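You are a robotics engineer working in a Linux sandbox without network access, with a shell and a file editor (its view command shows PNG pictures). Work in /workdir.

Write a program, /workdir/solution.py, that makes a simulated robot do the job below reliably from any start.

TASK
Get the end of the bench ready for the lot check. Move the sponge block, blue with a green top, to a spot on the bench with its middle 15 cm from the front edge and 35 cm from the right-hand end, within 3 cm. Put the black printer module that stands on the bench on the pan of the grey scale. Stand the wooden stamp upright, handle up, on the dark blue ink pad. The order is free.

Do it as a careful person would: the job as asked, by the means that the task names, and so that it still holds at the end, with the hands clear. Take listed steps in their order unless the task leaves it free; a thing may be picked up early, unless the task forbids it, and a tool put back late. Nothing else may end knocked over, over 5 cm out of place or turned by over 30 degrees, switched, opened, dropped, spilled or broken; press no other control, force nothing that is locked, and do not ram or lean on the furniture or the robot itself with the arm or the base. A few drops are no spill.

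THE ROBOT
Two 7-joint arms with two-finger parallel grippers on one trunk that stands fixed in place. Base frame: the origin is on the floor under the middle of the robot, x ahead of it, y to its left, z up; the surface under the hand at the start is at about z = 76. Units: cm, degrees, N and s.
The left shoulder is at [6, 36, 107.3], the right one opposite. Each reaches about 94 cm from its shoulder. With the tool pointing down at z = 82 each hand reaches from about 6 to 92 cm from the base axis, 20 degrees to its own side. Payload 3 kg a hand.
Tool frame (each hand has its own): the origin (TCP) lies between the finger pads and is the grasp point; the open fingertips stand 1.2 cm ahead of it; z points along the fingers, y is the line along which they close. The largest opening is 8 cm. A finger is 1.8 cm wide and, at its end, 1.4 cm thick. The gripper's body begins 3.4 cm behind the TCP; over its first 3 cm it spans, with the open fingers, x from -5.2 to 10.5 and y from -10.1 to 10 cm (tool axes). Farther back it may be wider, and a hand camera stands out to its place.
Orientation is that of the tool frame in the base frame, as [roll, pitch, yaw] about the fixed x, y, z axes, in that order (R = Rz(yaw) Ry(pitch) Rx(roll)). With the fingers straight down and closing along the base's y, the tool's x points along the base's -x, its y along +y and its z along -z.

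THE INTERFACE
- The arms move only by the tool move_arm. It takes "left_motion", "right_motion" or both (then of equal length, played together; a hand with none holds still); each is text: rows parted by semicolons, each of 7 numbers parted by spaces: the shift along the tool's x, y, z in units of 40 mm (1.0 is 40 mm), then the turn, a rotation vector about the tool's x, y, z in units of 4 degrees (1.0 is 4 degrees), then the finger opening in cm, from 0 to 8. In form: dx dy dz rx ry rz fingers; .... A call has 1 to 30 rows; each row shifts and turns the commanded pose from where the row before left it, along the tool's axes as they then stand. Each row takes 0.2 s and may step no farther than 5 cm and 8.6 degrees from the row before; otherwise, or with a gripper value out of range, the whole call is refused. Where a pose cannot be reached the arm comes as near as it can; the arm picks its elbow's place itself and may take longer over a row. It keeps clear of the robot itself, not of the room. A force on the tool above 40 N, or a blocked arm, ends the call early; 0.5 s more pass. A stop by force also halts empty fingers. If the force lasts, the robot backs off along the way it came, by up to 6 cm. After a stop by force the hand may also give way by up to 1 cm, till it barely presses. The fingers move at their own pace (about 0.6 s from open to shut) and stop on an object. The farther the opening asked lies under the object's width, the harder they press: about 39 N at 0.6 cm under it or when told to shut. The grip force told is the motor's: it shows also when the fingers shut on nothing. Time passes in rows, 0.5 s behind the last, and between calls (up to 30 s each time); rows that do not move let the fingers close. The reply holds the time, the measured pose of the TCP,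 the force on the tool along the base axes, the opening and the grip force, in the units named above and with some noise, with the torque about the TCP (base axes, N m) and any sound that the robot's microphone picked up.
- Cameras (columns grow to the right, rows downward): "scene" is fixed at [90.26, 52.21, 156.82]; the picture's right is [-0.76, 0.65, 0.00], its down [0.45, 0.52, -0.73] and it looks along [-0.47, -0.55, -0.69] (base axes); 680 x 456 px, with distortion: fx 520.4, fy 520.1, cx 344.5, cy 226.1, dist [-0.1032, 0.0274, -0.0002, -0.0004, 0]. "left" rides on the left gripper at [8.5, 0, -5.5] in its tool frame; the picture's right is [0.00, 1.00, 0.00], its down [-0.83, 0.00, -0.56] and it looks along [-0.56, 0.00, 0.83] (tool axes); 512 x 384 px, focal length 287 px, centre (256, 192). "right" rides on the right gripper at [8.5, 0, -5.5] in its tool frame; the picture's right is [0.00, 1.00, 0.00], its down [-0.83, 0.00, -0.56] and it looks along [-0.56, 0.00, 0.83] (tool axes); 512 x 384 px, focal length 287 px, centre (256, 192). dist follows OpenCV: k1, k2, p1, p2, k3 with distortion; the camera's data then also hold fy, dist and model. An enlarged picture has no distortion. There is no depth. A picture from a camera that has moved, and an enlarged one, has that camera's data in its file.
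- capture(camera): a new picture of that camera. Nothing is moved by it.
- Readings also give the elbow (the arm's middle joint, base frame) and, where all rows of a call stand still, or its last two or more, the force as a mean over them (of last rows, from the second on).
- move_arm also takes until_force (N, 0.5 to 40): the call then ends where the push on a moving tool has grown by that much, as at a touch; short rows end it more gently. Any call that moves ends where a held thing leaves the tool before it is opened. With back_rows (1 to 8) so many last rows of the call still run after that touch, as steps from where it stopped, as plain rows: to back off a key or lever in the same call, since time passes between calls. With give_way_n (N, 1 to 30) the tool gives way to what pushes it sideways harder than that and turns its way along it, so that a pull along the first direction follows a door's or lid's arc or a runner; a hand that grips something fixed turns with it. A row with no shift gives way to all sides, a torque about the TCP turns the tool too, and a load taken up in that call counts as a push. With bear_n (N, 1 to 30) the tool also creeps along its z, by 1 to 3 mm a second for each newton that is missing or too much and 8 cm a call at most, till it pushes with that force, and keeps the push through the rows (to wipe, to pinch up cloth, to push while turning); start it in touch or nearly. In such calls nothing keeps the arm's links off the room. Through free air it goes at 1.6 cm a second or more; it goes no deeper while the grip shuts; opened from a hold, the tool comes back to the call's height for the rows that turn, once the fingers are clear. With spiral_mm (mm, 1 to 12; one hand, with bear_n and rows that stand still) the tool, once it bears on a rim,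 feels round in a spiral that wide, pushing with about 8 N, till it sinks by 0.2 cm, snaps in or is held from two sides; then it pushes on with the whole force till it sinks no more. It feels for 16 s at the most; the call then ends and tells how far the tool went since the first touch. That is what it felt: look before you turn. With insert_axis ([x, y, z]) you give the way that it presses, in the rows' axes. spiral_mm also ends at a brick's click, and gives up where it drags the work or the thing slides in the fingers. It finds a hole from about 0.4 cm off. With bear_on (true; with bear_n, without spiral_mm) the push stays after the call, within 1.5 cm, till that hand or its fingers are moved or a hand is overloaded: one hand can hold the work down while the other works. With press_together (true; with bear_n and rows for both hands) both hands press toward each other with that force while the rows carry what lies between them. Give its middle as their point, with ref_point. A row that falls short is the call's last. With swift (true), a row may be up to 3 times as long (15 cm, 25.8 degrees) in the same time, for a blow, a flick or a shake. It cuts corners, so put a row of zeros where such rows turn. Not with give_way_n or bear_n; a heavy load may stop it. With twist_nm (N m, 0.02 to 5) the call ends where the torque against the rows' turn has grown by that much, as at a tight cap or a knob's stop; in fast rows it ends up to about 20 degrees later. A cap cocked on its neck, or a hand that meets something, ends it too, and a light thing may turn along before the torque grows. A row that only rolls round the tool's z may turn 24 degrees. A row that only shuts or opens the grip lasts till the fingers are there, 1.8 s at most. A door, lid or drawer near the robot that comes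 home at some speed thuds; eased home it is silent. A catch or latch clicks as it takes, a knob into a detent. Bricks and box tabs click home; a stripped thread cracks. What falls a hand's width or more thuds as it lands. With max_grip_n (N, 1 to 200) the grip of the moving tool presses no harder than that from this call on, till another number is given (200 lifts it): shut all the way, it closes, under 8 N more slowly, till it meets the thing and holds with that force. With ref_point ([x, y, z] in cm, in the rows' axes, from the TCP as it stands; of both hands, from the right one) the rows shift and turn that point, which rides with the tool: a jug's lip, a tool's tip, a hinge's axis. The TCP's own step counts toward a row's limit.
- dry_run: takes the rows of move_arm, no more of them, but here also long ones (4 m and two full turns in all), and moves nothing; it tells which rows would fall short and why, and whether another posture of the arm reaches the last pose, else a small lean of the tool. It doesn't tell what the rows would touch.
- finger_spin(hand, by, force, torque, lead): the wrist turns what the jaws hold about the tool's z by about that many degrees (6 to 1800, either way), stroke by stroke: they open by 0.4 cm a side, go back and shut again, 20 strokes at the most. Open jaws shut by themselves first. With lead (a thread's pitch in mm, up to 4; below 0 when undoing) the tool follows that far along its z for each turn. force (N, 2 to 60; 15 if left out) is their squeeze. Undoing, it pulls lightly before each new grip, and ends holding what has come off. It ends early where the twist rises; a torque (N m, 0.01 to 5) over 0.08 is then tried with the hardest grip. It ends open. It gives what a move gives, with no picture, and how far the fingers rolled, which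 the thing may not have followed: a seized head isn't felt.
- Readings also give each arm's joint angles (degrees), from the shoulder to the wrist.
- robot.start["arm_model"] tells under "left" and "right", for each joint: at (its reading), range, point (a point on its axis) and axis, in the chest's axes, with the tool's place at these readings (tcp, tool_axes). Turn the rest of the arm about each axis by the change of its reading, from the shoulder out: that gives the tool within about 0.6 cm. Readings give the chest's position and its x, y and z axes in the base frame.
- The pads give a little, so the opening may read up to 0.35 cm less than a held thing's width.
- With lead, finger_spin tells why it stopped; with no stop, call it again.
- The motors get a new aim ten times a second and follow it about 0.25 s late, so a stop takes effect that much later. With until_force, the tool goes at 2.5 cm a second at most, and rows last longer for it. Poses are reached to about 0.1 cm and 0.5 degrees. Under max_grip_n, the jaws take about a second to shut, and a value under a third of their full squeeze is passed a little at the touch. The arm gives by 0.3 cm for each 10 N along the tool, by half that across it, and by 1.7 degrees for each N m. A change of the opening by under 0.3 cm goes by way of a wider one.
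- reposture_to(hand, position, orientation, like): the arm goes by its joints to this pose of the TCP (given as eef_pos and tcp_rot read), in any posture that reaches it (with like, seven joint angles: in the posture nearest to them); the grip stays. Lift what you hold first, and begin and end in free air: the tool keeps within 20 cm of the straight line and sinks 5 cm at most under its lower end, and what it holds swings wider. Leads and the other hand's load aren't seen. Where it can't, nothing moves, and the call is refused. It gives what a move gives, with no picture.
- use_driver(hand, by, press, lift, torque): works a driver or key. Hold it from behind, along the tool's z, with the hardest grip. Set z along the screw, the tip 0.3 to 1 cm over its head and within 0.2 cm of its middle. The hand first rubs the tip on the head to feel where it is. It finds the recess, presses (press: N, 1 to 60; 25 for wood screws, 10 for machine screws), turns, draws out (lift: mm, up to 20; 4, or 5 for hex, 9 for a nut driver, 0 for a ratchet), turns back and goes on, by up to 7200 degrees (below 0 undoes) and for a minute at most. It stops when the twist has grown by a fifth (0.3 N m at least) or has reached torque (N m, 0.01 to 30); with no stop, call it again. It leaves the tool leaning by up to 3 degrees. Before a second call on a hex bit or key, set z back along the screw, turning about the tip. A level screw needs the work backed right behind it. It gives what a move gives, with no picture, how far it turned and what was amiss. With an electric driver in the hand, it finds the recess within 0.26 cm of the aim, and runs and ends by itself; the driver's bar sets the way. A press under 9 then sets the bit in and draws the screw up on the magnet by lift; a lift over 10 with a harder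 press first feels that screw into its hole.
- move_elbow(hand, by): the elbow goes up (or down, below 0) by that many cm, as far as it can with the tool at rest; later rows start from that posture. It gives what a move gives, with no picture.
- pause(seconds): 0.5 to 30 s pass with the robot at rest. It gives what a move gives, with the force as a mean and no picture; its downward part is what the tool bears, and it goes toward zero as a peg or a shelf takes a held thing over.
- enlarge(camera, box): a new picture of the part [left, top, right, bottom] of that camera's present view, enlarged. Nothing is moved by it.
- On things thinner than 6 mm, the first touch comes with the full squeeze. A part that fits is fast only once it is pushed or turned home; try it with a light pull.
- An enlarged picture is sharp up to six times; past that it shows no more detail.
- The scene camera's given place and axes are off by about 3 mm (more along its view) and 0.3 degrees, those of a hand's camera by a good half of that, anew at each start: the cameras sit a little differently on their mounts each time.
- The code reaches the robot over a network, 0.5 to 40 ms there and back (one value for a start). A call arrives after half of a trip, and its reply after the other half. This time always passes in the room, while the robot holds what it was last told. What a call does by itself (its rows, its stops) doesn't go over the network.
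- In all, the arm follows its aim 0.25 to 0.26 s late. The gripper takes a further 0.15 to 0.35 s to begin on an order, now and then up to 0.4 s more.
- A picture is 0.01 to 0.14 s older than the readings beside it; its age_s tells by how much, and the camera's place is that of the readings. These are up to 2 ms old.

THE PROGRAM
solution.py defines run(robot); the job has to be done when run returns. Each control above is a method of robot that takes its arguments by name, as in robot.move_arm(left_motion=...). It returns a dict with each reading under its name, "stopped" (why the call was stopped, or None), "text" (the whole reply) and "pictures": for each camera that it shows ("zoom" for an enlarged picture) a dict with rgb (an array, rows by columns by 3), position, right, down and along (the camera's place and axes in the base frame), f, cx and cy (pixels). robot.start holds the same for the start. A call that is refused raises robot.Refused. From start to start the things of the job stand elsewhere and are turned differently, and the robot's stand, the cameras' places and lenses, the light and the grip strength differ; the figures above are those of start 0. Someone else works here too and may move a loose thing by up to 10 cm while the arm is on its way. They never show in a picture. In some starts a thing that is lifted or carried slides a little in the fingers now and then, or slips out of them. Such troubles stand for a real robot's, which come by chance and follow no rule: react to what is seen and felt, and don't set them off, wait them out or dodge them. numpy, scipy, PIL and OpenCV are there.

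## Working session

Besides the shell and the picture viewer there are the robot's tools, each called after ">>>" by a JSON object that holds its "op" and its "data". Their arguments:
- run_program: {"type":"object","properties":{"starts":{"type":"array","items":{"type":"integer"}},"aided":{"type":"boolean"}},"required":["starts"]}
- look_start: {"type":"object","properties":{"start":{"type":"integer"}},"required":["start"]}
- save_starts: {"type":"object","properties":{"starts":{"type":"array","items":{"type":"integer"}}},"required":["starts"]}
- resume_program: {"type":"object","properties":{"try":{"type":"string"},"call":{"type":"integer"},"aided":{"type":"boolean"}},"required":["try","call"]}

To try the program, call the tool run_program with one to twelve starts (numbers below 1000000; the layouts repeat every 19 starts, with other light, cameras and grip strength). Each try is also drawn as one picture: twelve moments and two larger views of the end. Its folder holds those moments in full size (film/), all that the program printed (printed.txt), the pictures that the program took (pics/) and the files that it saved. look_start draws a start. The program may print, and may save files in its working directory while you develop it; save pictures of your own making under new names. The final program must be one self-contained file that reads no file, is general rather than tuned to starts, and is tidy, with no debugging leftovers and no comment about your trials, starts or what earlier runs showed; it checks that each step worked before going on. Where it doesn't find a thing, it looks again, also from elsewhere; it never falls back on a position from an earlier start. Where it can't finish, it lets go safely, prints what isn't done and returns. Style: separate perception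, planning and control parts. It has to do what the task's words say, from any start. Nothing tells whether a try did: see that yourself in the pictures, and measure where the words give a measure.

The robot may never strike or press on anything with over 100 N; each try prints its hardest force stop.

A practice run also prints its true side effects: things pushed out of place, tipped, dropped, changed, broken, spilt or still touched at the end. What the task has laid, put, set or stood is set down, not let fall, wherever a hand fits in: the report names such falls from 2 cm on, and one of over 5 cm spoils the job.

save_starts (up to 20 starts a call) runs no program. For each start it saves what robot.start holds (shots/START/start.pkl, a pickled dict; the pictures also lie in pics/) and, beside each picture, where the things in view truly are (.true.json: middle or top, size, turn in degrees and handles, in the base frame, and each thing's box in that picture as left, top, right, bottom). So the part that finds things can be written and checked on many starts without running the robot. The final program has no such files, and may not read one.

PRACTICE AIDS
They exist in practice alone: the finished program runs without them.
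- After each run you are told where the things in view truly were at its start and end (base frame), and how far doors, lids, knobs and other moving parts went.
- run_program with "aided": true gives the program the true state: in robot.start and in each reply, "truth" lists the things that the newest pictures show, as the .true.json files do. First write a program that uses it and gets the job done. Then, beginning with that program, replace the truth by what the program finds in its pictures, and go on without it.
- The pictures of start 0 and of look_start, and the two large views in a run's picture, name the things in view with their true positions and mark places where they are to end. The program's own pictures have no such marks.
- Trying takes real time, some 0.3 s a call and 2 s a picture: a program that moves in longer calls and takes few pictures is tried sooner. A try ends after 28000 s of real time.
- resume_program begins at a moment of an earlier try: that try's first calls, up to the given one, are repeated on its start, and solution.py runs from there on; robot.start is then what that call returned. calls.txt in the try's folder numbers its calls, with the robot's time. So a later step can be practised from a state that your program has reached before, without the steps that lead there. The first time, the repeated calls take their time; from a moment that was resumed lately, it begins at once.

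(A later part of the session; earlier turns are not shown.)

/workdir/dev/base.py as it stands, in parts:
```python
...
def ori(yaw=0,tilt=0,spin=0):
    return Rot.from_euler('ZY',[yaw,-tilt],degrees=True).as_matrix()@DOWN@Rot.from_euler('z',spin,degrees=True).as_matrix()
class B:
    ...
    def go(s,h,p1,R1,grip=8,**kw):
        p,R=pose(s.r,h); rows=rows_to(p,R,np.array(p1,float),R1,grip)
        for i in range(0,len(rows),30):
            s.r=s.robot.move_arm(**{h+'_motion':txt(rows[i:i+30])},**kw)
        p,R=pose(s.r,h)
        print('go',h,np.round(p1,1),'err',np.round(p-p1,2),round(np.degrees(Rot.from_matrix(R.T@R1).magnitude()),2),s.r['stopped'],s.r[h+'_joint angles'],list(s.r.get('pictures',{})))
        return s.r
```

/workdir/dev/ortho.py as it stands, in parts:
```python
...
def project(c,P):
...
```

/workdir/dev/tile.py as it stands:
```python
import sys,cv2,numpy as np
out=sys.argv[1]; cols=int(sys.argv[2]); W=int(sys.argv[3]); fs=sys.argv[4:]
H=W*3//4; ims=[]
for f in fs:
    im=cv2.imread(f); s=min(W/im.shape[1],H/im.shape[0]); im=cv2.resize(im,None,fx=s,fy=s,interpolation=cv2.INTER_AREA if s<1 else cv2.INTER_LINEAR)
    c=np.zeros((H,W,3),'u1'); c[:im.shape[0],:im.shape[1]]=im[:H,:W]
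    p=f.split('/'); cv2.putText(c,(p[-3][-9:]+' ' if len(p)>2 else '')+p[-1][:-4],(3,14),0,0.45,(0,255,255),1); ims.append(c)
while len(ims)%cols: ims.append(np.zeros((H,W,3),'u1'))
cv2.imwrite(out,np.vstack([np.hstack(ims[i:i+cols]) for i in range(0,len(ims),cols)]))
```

View /workdir/dev/t.png

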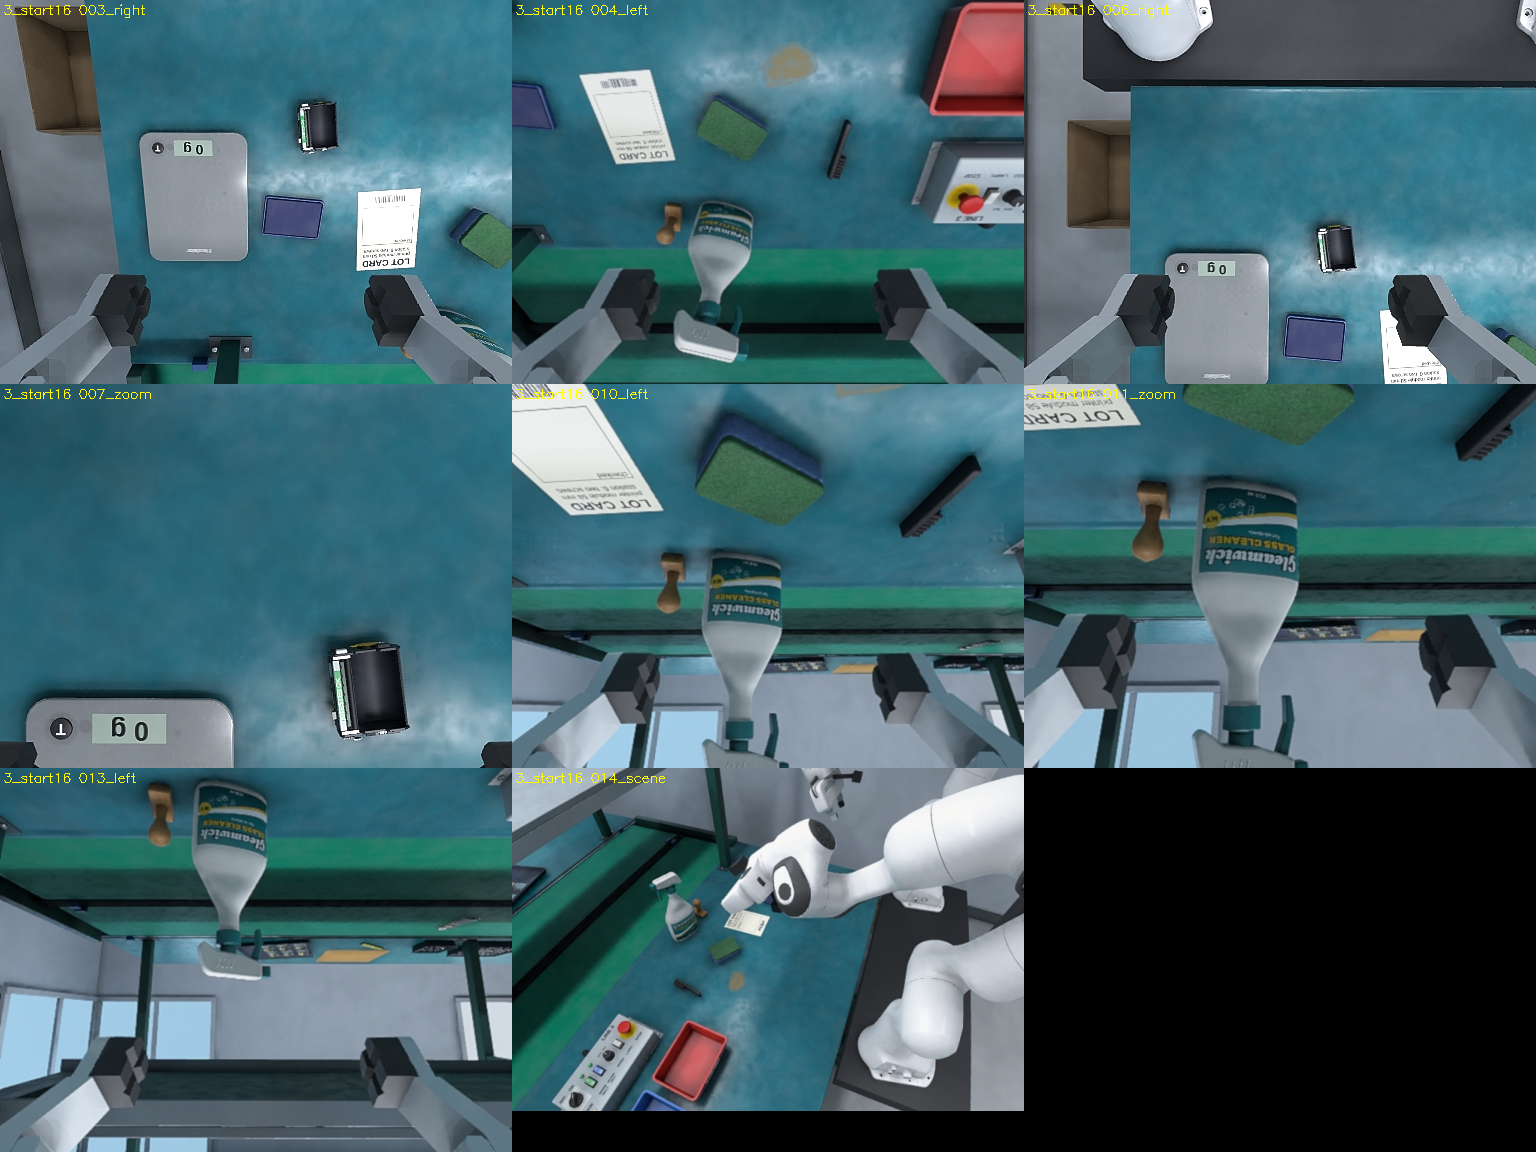

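```bash
cd /workdir; cat >> dev/base.py <<'E'
def proj(c,P):
    d=np.asarray(P,float)-c['position']; z=d@c['along']
    return c['cx']+c['f']*(d@c['right'])/z, c['cy']+c['f']*(d@c['down'])/z
def zoom(b,h,P,rad,name):
    b.r=b.robot.move_arm(**{h+'_motion':'0 0 0 0 0 0 8; 0 0 0 0 0 0 8'})
    c=b.robot.capture(camera=h)['pictures'][h]
    u,v=proj(c,P); w=c['f']*rad/((np.asarray(P)-c['position'])@c['along']); w=min(max(w,32),190)
    u=np.clip(u,w*4/3,512-w*4/3); v=np.clip(v,w,384-w)
    z=b.robot.enlarge(camera=h,box=[int(u-w*4/3),int(v-w),int(u+w*4/3),int(v+w)])['pictures']['zoom']
    pickle.dump(dict(z=z,c=c,r={k:v for k,v in b.r.items() if k!='pictures'}),open(name+'.pkl','wb'))
E
cat > dev/e2.py <<'E'
def run(robot):
    b=B(robot); T={t['name']:t for t in robot.start['truth']}
    b.go('left',[60,20,108],ori(0,0))
    b.go('right',[50,-10,100],ori(0,-34))
    M=T['tested printer module']['centre']; S=T['rubber stamp']['centre']
    zoom(b,'right',M,5,'mod_top')
    b.go('right',[42,-22,92],ori(70,0)); zoom(b,'right',M,5,'mod_a')
    b.go('right',[35,-8,90],ori(10,10)); zoom(b,'right',M,5,'mod_b')
    b.go('right',[62,0,89],ori(20,35)); zoom(b,'right',S,5,'st_a'); zoom(b,'right',[82,22,89.5],15,'bot_a')
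    b.go('right',[78,-14,90],ori(80,35)); zoom(b,'right',S,5,'st_b'); zoom(b,'right',[82,22,89.5],15,'bot_b')
    b.go('right',[60,-14,110],ori(80,35))
    b.go('right',[52,-14,118],ori(90,56)); zoom(b,'right',[58,20,120],17,'grip_side')
    b.go('left',[60,20,108],ori(90,0)); zoom(b,'right',[60,20,120],17,'grip_front')
    b.go('left',[60,20,108],ori(-90,0)); zoom(b,'right',[60,20,120],17,'grip_back')
    zoom(b,'right',[60,20,109],6,'fingers')
    b.go('left',[60,20,108],ori(0,0));zoom(b,'right',[60,20,109],6,'fingers2')
    b.go('left',[62,30,118],ori(-20,-20)); zoom(b,'left',[82,22,100],9,'bot_top')
E
cat dev/base.py dev/e2.py > solution.py
```

```text
(no output)
```

>>> {"op": "run_program", "data": {"starts": [16], "aided": true}}

```text
start 16: the program ran to its end; ended at 41 s after 51 calls; force stops 1, the hardest at 82 N; side effects: none; picture: runs/004_start16/film.png
truly, at the start (base frame, cm): sponge middle [63.7, 24.4, 77.6]; packing end top [55.0, 20.0, 76.0], turned -90.0 degrees; tested printer module middle [45.1, -5.8, 77.6], turned -173.0 degrees; kitchen scale pan top [58.8, -25.0, 77.8], turned -90.0 degrees; rubber stamp middle [82.1, 11.5, 79.9], turned -12.0 degrees; ink pad middle [60.3, -8.9, 76.6], turned -95.0 degrees; spray bottle trigger middle [83.3, 25.4, 98.5], turned to -0.0 degrees (shut 0.0, open 20.0); kitchen scale middle [57.0, -25.0, 76.9], turned -90.0 degrees; spray bottle middle [82.0, 22.0, 89.5], turned -110.0 degrees; lot card middle [63.0, 8.0, 76.0], turned -86.0 degrees; anti-static brush middle [67.9, 42.3, 77.0], turned -10.0 degrees
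truly, at the end (base frame, cm): sponge middle [63.7, 24.4, 77.6]; packing end top [55.0, 20.0, 76.0], turned -90.0 degrees; tested printer module middle [45.1, -5.8, 77.6], turned -173.0 degrees; kitchen scale pan top [58.8, -25.0, 77.8], turned -90.0 degrees; rubber stamp middle [82.1, 11.5, 79.9], turned -12.0 degrees; ink pad middle [60.3, -8.9, 76.6], turned -95.0 degrees; spray bottle trigger middle [83.3, 25.4, 98.5], turned to -0.0 degrees (shut 0.0, open 20.0); spray bottle middle [82.0, 22.0, 89.5], turned -110.0 degrees; kitchen scale middle [57.0, -25.0, 76.9], turned -90.0 degrees; anti-static brush middle [67.9, 42.3, 77.0], turned -10.0 degrees
truly, parts that move: spray bottle trigger turns from 0 (shut) to 20 (open) degrees: -0 at the start, -0 to -0 on the way, -0 at the end; kitchen scale tare button slides from 0 (shut) to 2 (open) mm: -0 at the start, -0 to -0 on the way, -0 at the end
go left [ 60  20 108] err [-0.03  0.01  0.04] 0.0 None [11.3, 2.2, 5.3, 114.4, -0.2, 63.4, 16.7] []
go right [ 50 -10 100] err [-0.04 -0.19  0.04] 0.26 None [14.0, 16.7, 12.1, 106.0, 10.8, 88.5, 23.3] []
go right [ 42 -22  92] err [-0.03  0.18  0.01] 0.22 None [13.1, -12.1, 9.1, 158.0, 3.3, 33.8, -50.8] []
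go right [35 -8 90] err [-0.12  0.09 -0.06] 0.26 None [8.6, -9.7, 38.6, 160.9, 0.1, 18.5, 36.9] []
go right [62  0 89] err [-0.02 -0.14  0.03] 0.29 None [8.0, 30.7, 20.7, 113.9, -83.1, 12.3, 82.0] []
go right [ 78 -14  90] err [-1.48  1.39 -0.25] 4.1 stopped in row 8 (right hand): the force on the tool passed its limit at 82 N (the readings are from after the stop); the commanded pose is now the measured one [-37.6, 72.1, 68.6, 90.7, -45.5, 41.0, -44.9] []
go right [ 60 -14 110] err [ 0.01 -0.03  0.15] 0.46 None [-68.8, 56.6, 98.8, 122.1, -37.2, 49.3, -36.0] []
go right [ 52 -14 118] err [ 0.04  0.18 -0.1 ] 0.22 None [-77.5, 74.8, 110.2, 133.0, -29.8, 47.8, -44.0] []
go left [ 60  20 108] err [ 0.   -0.06  0.05] 0.3 None [12.7, 2.4, 4.0, 114.2, -0.5, 63.6, 106.9] []
go left [ 60  20 108] err [0.04 0.01 0.  ] 0.49 None [9.2, 2.4, 7.2, 114.2, 0.1, 63.5, -73.4] []
go left [ 60  20 108] err [-0.01 -0.02 -0.03] 0.14 None [10.7, 2.3, 6.0, 114.5, -0.3, 63.2, 16.6] []
go left [ 62  30 118] err [-0.06 -0.04  0.14] 0.22 None [5.6, 14.2, 2.6, 81.2, -4.7, 104.0, -12.1] []
```

```bash
cd /workdir; ls runs/004_start16 runs/004_start16/film; cat > dev/shw.py <<'E'
import pickle,sys,cv2,glob,os
for f in glob.glob(sys.argv[1]+'/*.pkl'):
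    d=pickle.load(open(f,'rb')); cv2.imwrite(f[:-4]+'.png',d['z']['rgb'][:,:,::-1])
E
python3 dev/shw.py runs/004_start16; cd runs/004_start16; python3 ../../dev/tile.py ../../dev/t.png 4 500 mod*.png st*.png bot*.png grip*.png fin*.png
```

```text
runs/004_start16:
bot_a.pkl
bot_b.pkl
bot_top.pkl
calls.txt
film
film.png
fingers.pkl
fingers2.pkl
grip_back.pkl
grip_front.pkl
grip_side.pkl
mod_a.pkl
mod_b.pkl
mod_top.pkl
pics
printed.txt
solution.py
st_a.pkl
st_b.pkl

runs/004_start16/film:
00_0s.png
01_6s.png
02_6s.png
03_12s.png
04_17s.png
05_17s.png
06_24s.png
07_24s.png
08_33s.png
09_38s.png
10_38s.png
11_41s.png
```

View /workdir/dev/t.png

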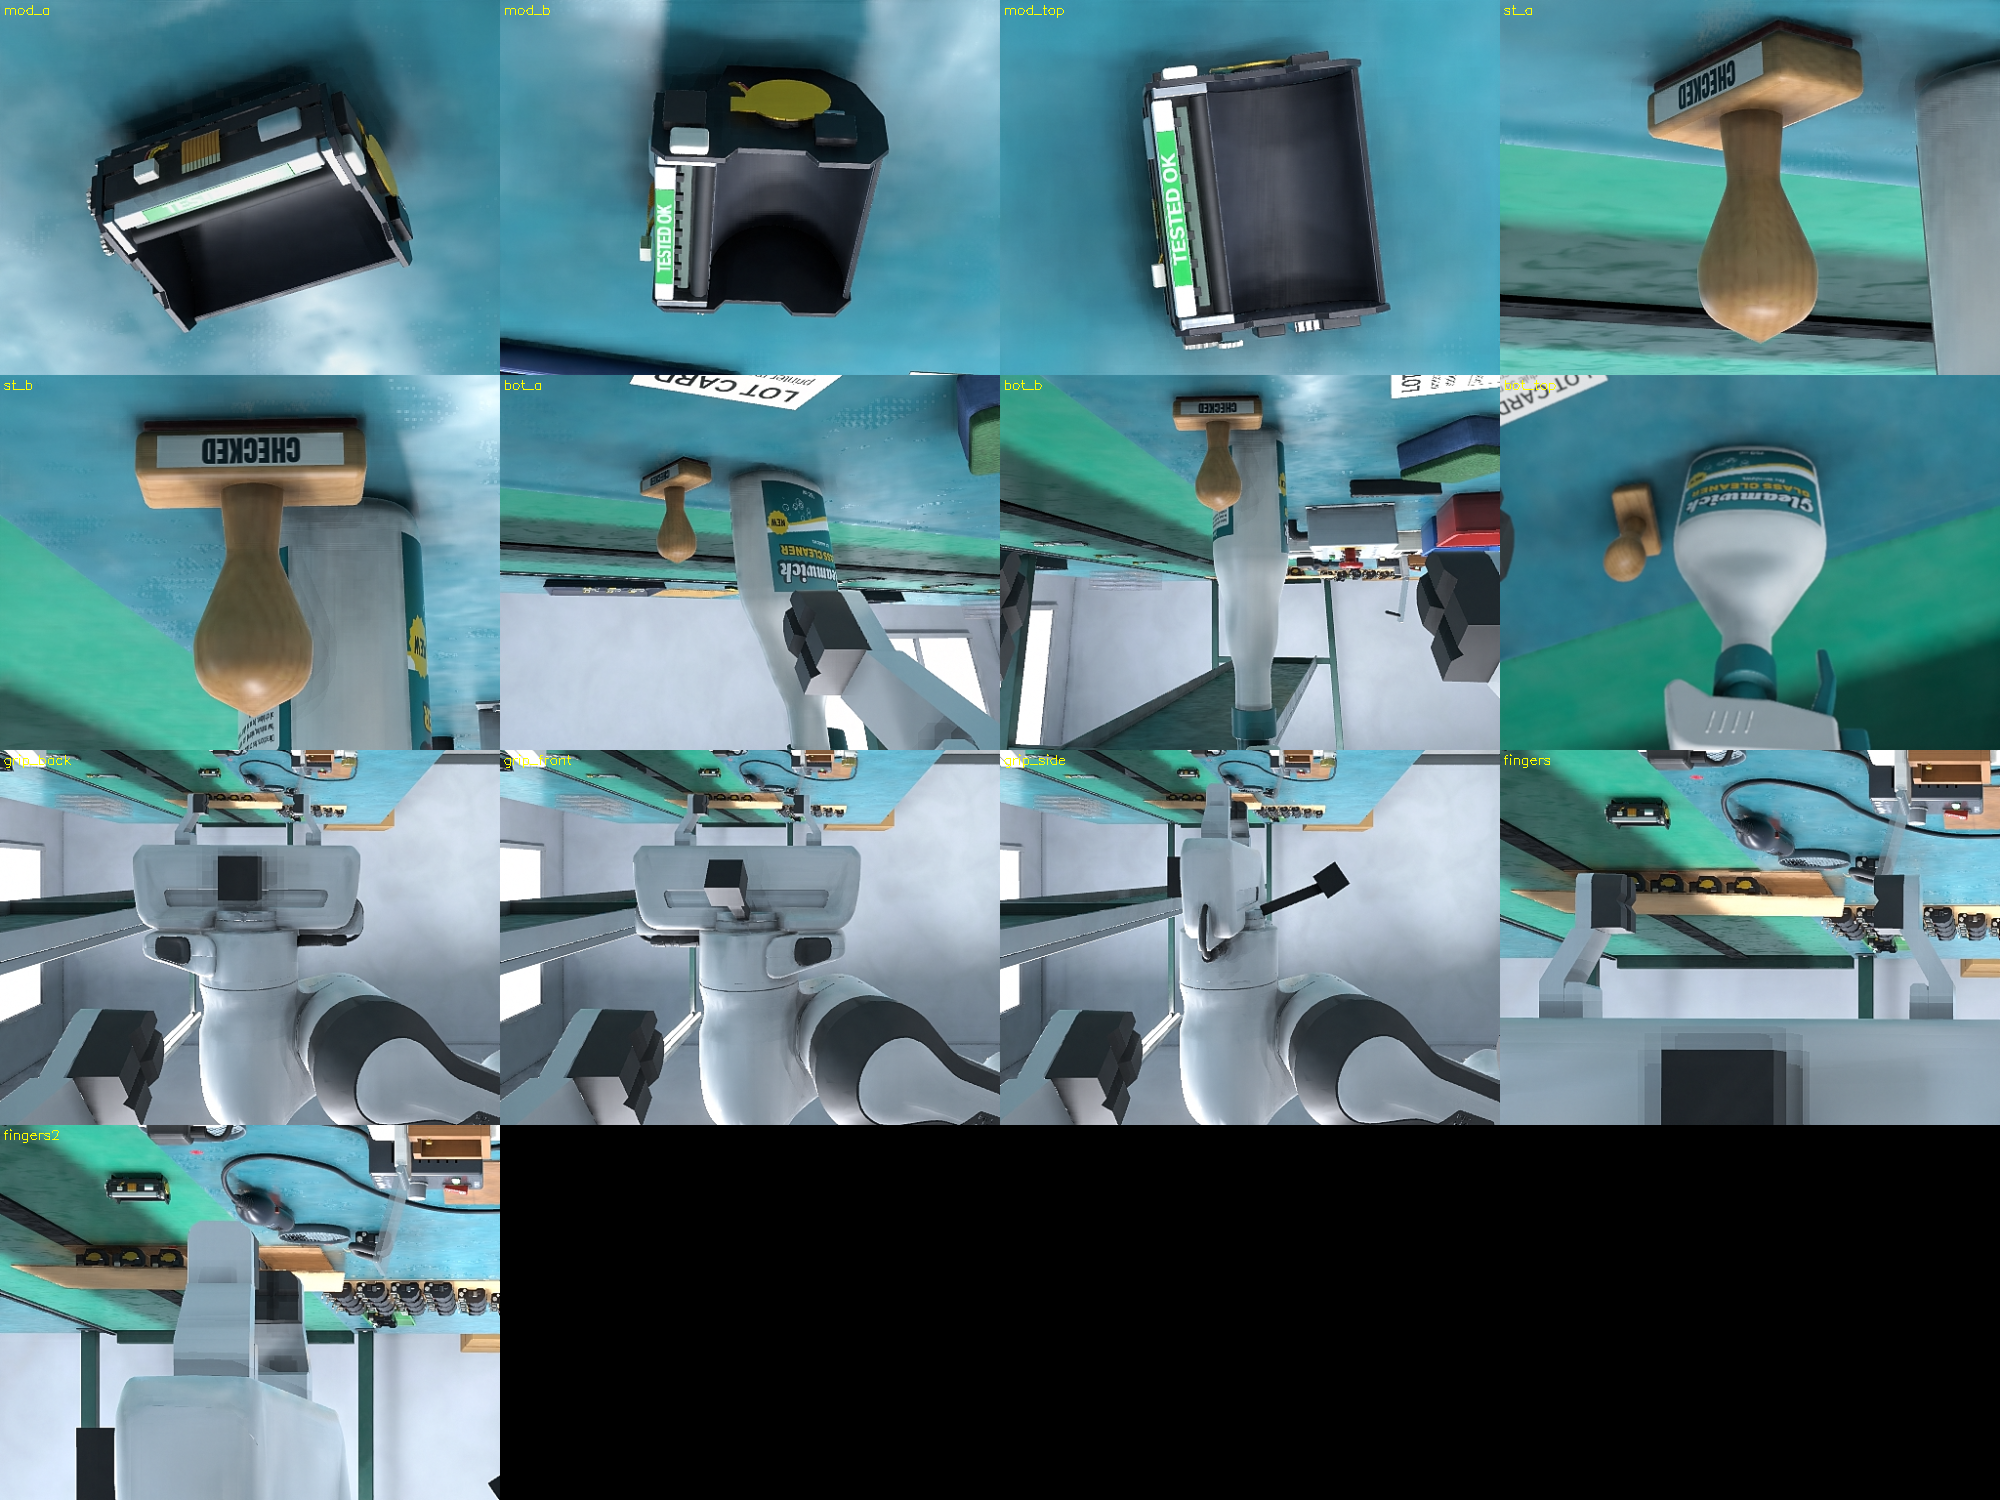

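View /workdir/runs/004_start16/film.png

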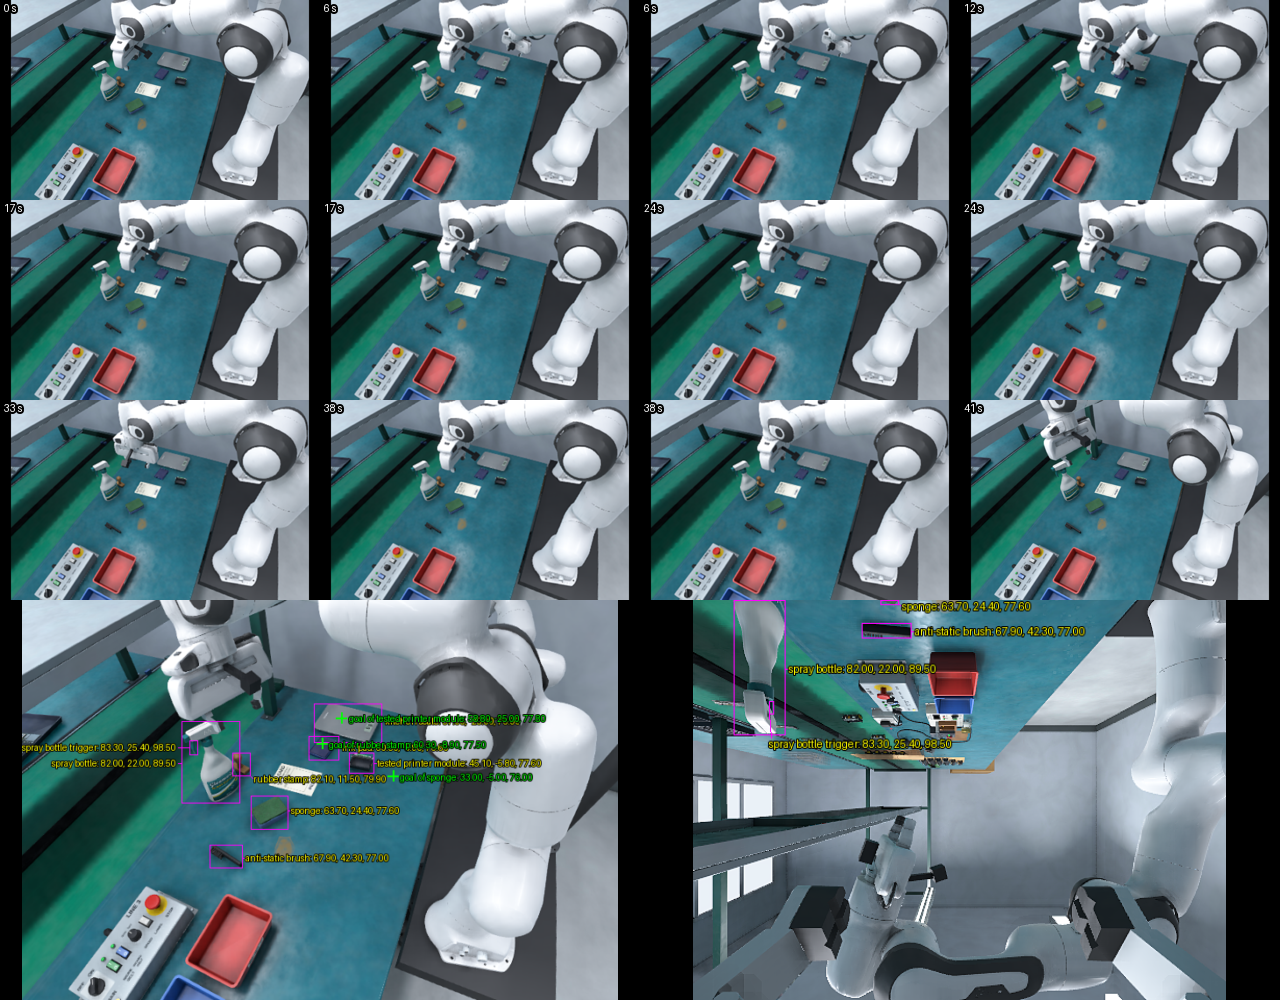

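```bash
cd /workdir; cat > dev/meas.py <<'E'
import pickle,numpy as np,cv2,sys
sys.path.insert(0,'dev')
from ortho import project
def plane(c,o,a,b,ra,rb,res,step=1,lab=2):
    A,Bq=np.meshgrid(np.arange(ra[0],ra[1],1/res),np.arange(rb[1],rb[0],-1/res))
    P=np.array(o)+A[...,None]*np.array(a)+Bq[...,None]*np.array(b)
    u,v=project(c,P); im=np.ascontiguousarray(cv2.remap(c['rgb'],u.astype('f4'),v.astype('f4'),cv2.INTER_LINEAR)[:,:,::-1])
    ov=im.copy()
    for x in range(int(np.ceil(ra[0])),int(ra[1])+1):
        if x%step: continue
        X=int((x-ra[0])*res); cv2.line(ov,(X,0),(X,5000),(0,0,255) if x==0 else (0,255,255),1)
        if x%lab==0: cv2.putText(im,str(x),(X+2,12),0,0.4,(0,0,255)); cv2.putText(ov,str(x),(X+2,12),0,0.4,(0,0,255))
    for y in range(int(np.ceil(rb[0])),int(rb[1])+1):
        if y%step: continue
        Y=int((rb[1]-y)*res); cv2.line(ov,(0,Y),(5000,Y),(0,0,255) if y==0 else (0,255,255),1)
        if y%lab==0: cv2.putText(im,str(y),(2,Y-2),0,0.4,(0,0,255)); cv2.putText(ov,str(y),(2,Y-2),0,0.4,(0,0,255))
    return cv2.addWeighted(im,0.6,ov,0.4,0)
def L(n): return pickle.load(open(f'runs/004_start16/{n}.pkl','rb'))
def face(c,P):
    d=np.array(P)-c['position']; d[2]=0; d/=np.linalg.norm(d); return np.array([d[1],-d[0],0])
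if __name__=='__main__':
    ims=[]
    for n in ['grip_side','grip_front','grip_back']:
        ims.append(plane(L(n)['z'],[60,20,108],[1,0,0],[0,0,1],(-22,13),(-3,33),18,2))
    cv2.imwrite('dev/g.png',np.hstack(ims))
    ims=[]
    a=np.array([np.cos(np.radians(-12)),np.sin(np.radians(-12)),0])
    ims.append(plane(L('st_b')['z'],[82.1,11.5,76],a,[0,0,1],(-4,4),(-1,9),70,1,1))
    c=L('st_a')['z']; ims.append(plane(c,[82.1,11.5,76],face(c,[82.1,11.5,76]),[0,0,1],(-4,4),(-1,9),70,1,1))
    ims.append(plane(L('fingers')['z'],[60,20,108],[1,0,0],[0,0,1],(-8,2),(-3,7),70,1,1))
    cv2.imwrite('dev/s.png',np.hstack(ims))
    import json
    def pic(f):
        c={k:np.array(v) for k,v in json.load(open(f+'.json')).items()}; c['rgb']=cv2.imread(f+'.png')[:,:,::-1].copy(); return c
    ims=[]
    a=np.array([np.cos(np.radians(-110)),np.sin(np.radians(-110)),0]); b=np.array([-a[1],a[0],0])
    ims.append(plane(pic('runs/003_start16/pics/013_left'),[82,22,76],a,[0,0,1],(-9,9),(-2,30),26,2))
    ims.append(plane(pic('runs/003_start16/pics/011_zoom'),[82,22,76],a,[0,0,1],(-9,9),(-2,30),26,2))
    ims.append(plane(L('bot_b')['c'],[82,22,76],b,[0,0,1],(-9,9),(-2,30),26,2))
    ims.append(plane(L('bot_top')['c'],[82,22,76],a,[0,0,1],(-9,9),(-2,30),26,2))
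    cv2.imwrite('dev/b.png',np.hstack(ims))
E
python3 dev/meas.py
```

```text
(no output)
```

View /workdir/dev/g.png

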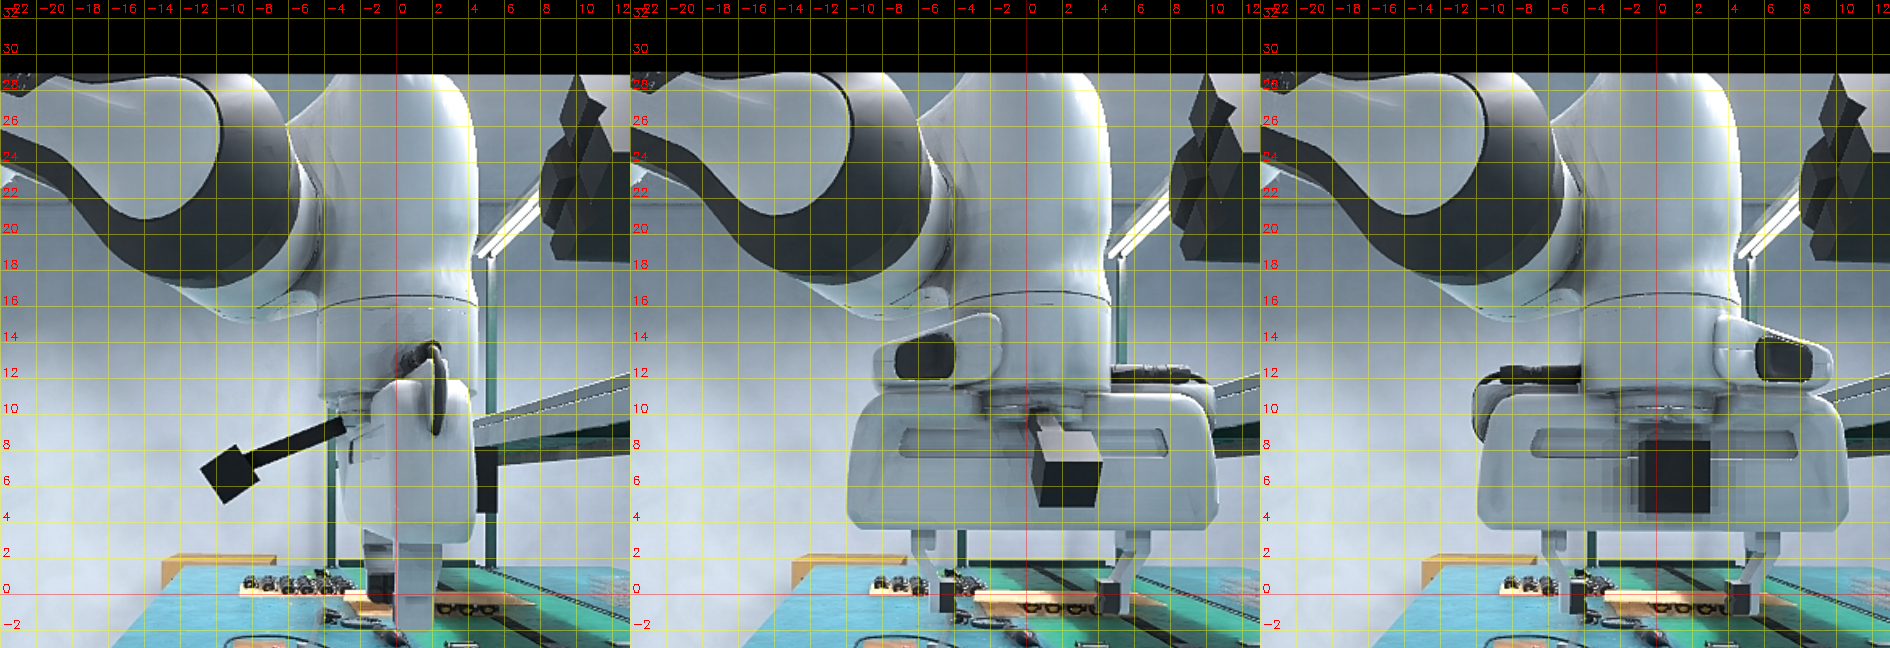

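View /workdir/dev/s.png

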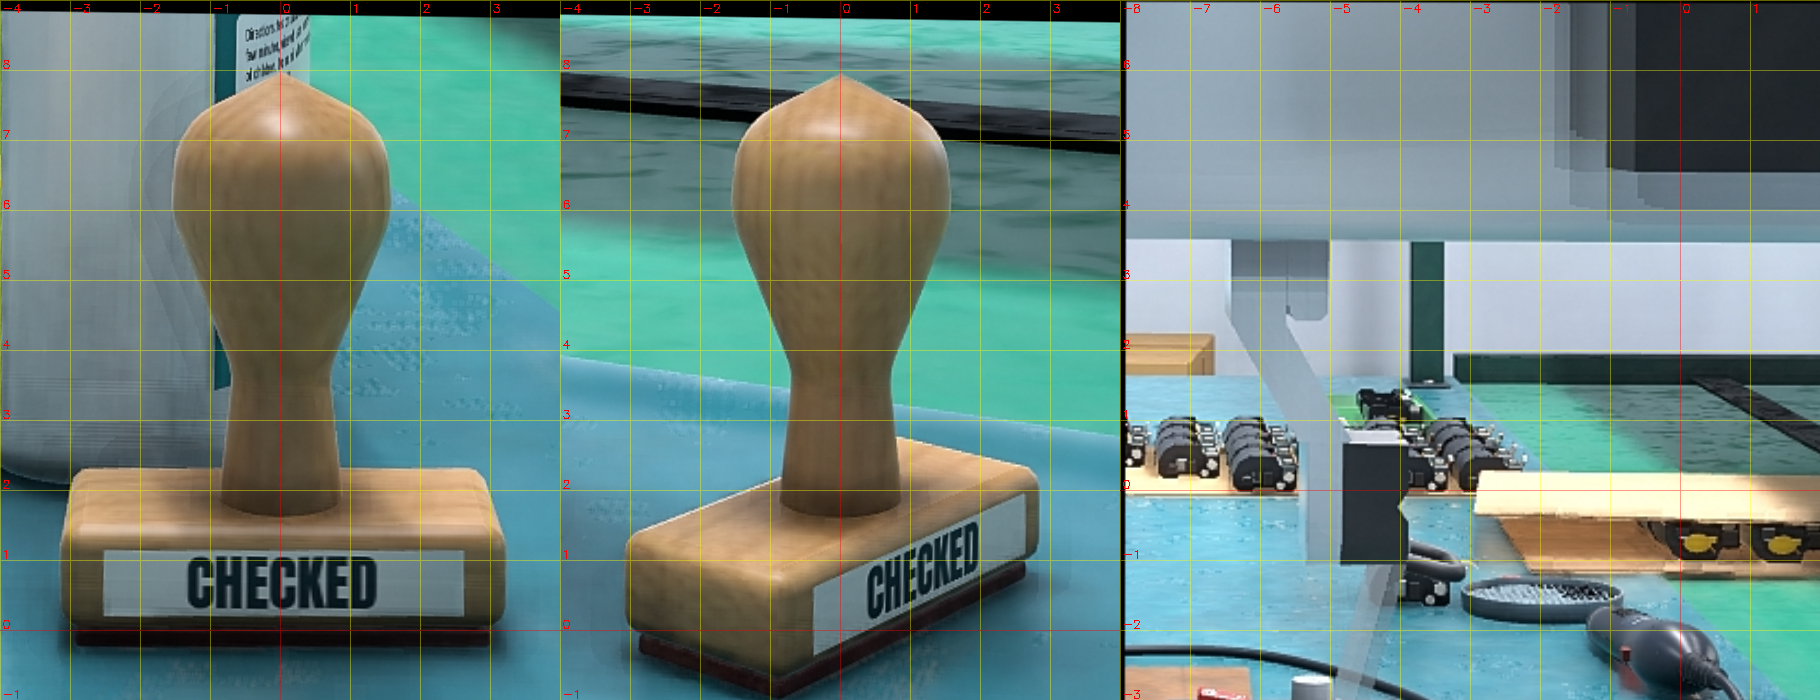

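View /workdir/dev/b.png

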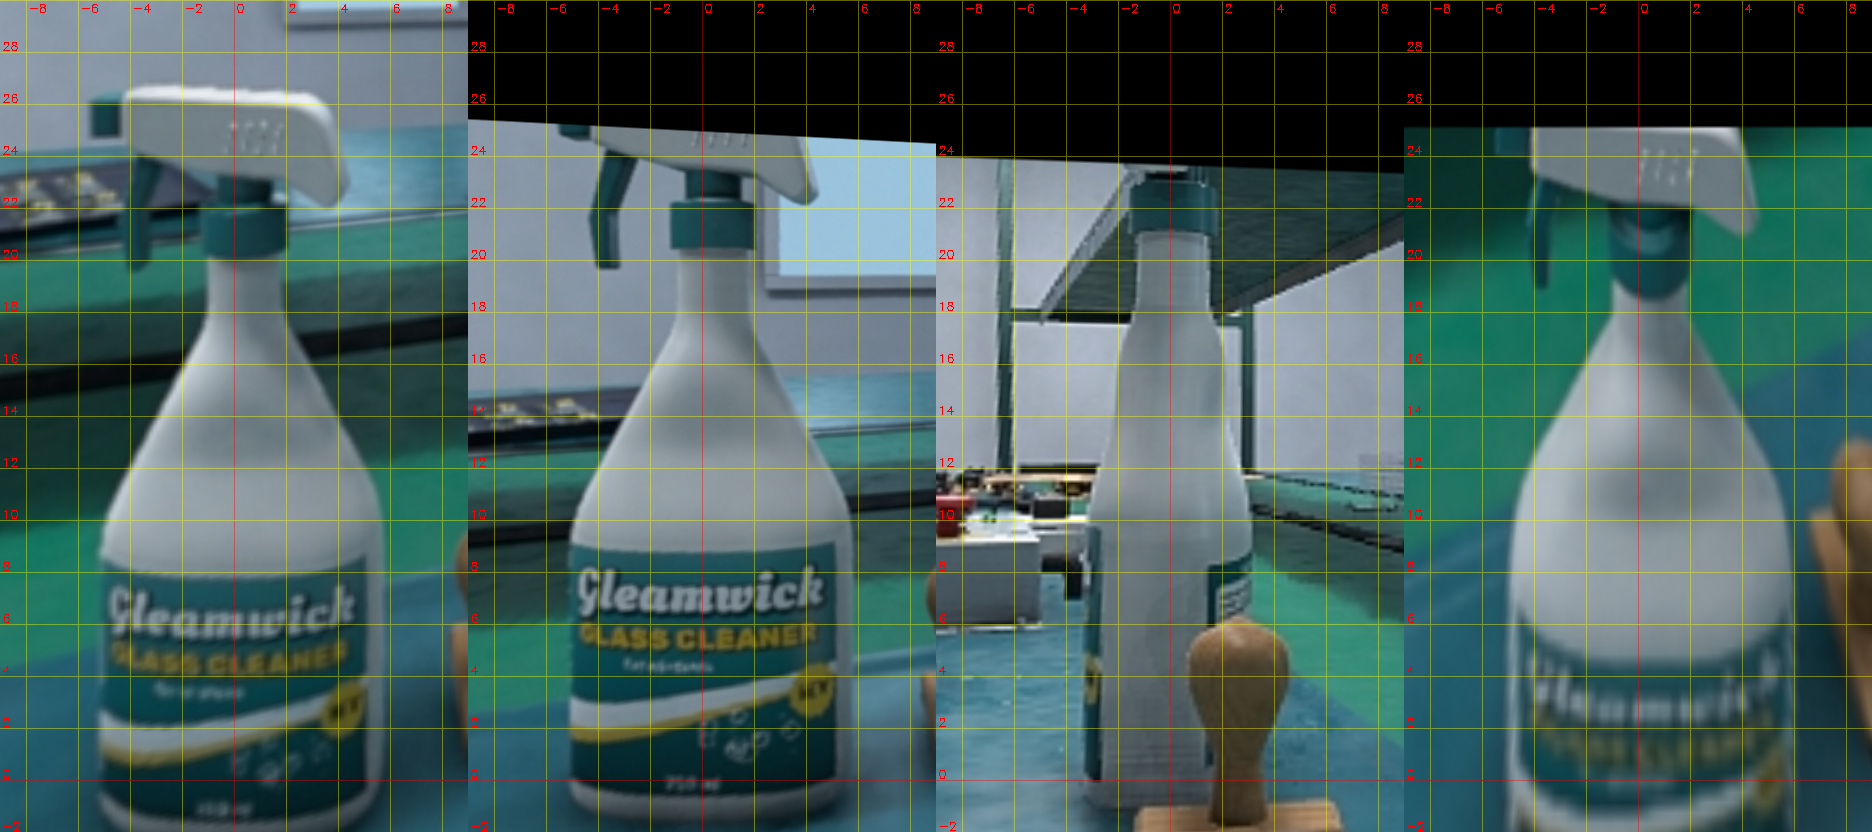

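```bash
cd /workdir; cat > dev/shelf.py <<'E'
import pickle,numpy as np,cv2,sys,json
sys.path.insert(0,'dev')
from meas import plane
def org(s):
    for t in json.load(open(f'shots/{s}/pics/000_scene.true.json'))['things']:
        if t['name']=='packing end': return np.array([t['top'][0]-37,t['top'][1]-60,76])
ims=[]
for s in [1,16,12,14,8,9]:
    c=pickle.load(open(f'shots/{s}/start.pkl','rb'))['pictures']['scene']
    print(s,c['position']-org(s))
    ims.append(plane(c,org(s)+[0,22,0],[1,0,0],[0,0,1],(50,110),(-5,85),5,5,10))
cv2.imwrite('dev/t.png',np.hstack(ims))
ims=[]
for s in [1,16,12,14,6,9]:
    c=pickle.load(open(f'shots/{s}/start.pkl','rb'))['pictures']['scene']
    ims.append(plane(c,org(s)+[0,60,0],[1,0,0],[0,0,1],(50,110),(-5,85),5,5,10))
a=cv2.imread('dev/t.png')
b=np.hstack(ims)
ims=[]
for s,cam in [(0,'right'),(9,'right'),(11,'right'),(16,'right')]:
    c=pickle.load(open(f'shots/{s}/start.pkl','rb'))['pictures'][cam]
    ims.append(plane(c,org(s),[0,-1,0],[1,0,0],(-35,-5),(55,80),15,1,2))
cv2.imwrite('dev/t.png',np.vstack([a,b,np.hstack(ims)]))
E
python3 dev/shelf.py
```

```text
1 [ 18.43 121.33  74.21]
16 [  7.58 112.32  81.7 ]
12 [ 83.6  130.3   98.71]
14 [83.03 52.3  91.12]
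8 [-10.64 -55.93  79.36]
9 [-11.44 115.74  67.94]
```

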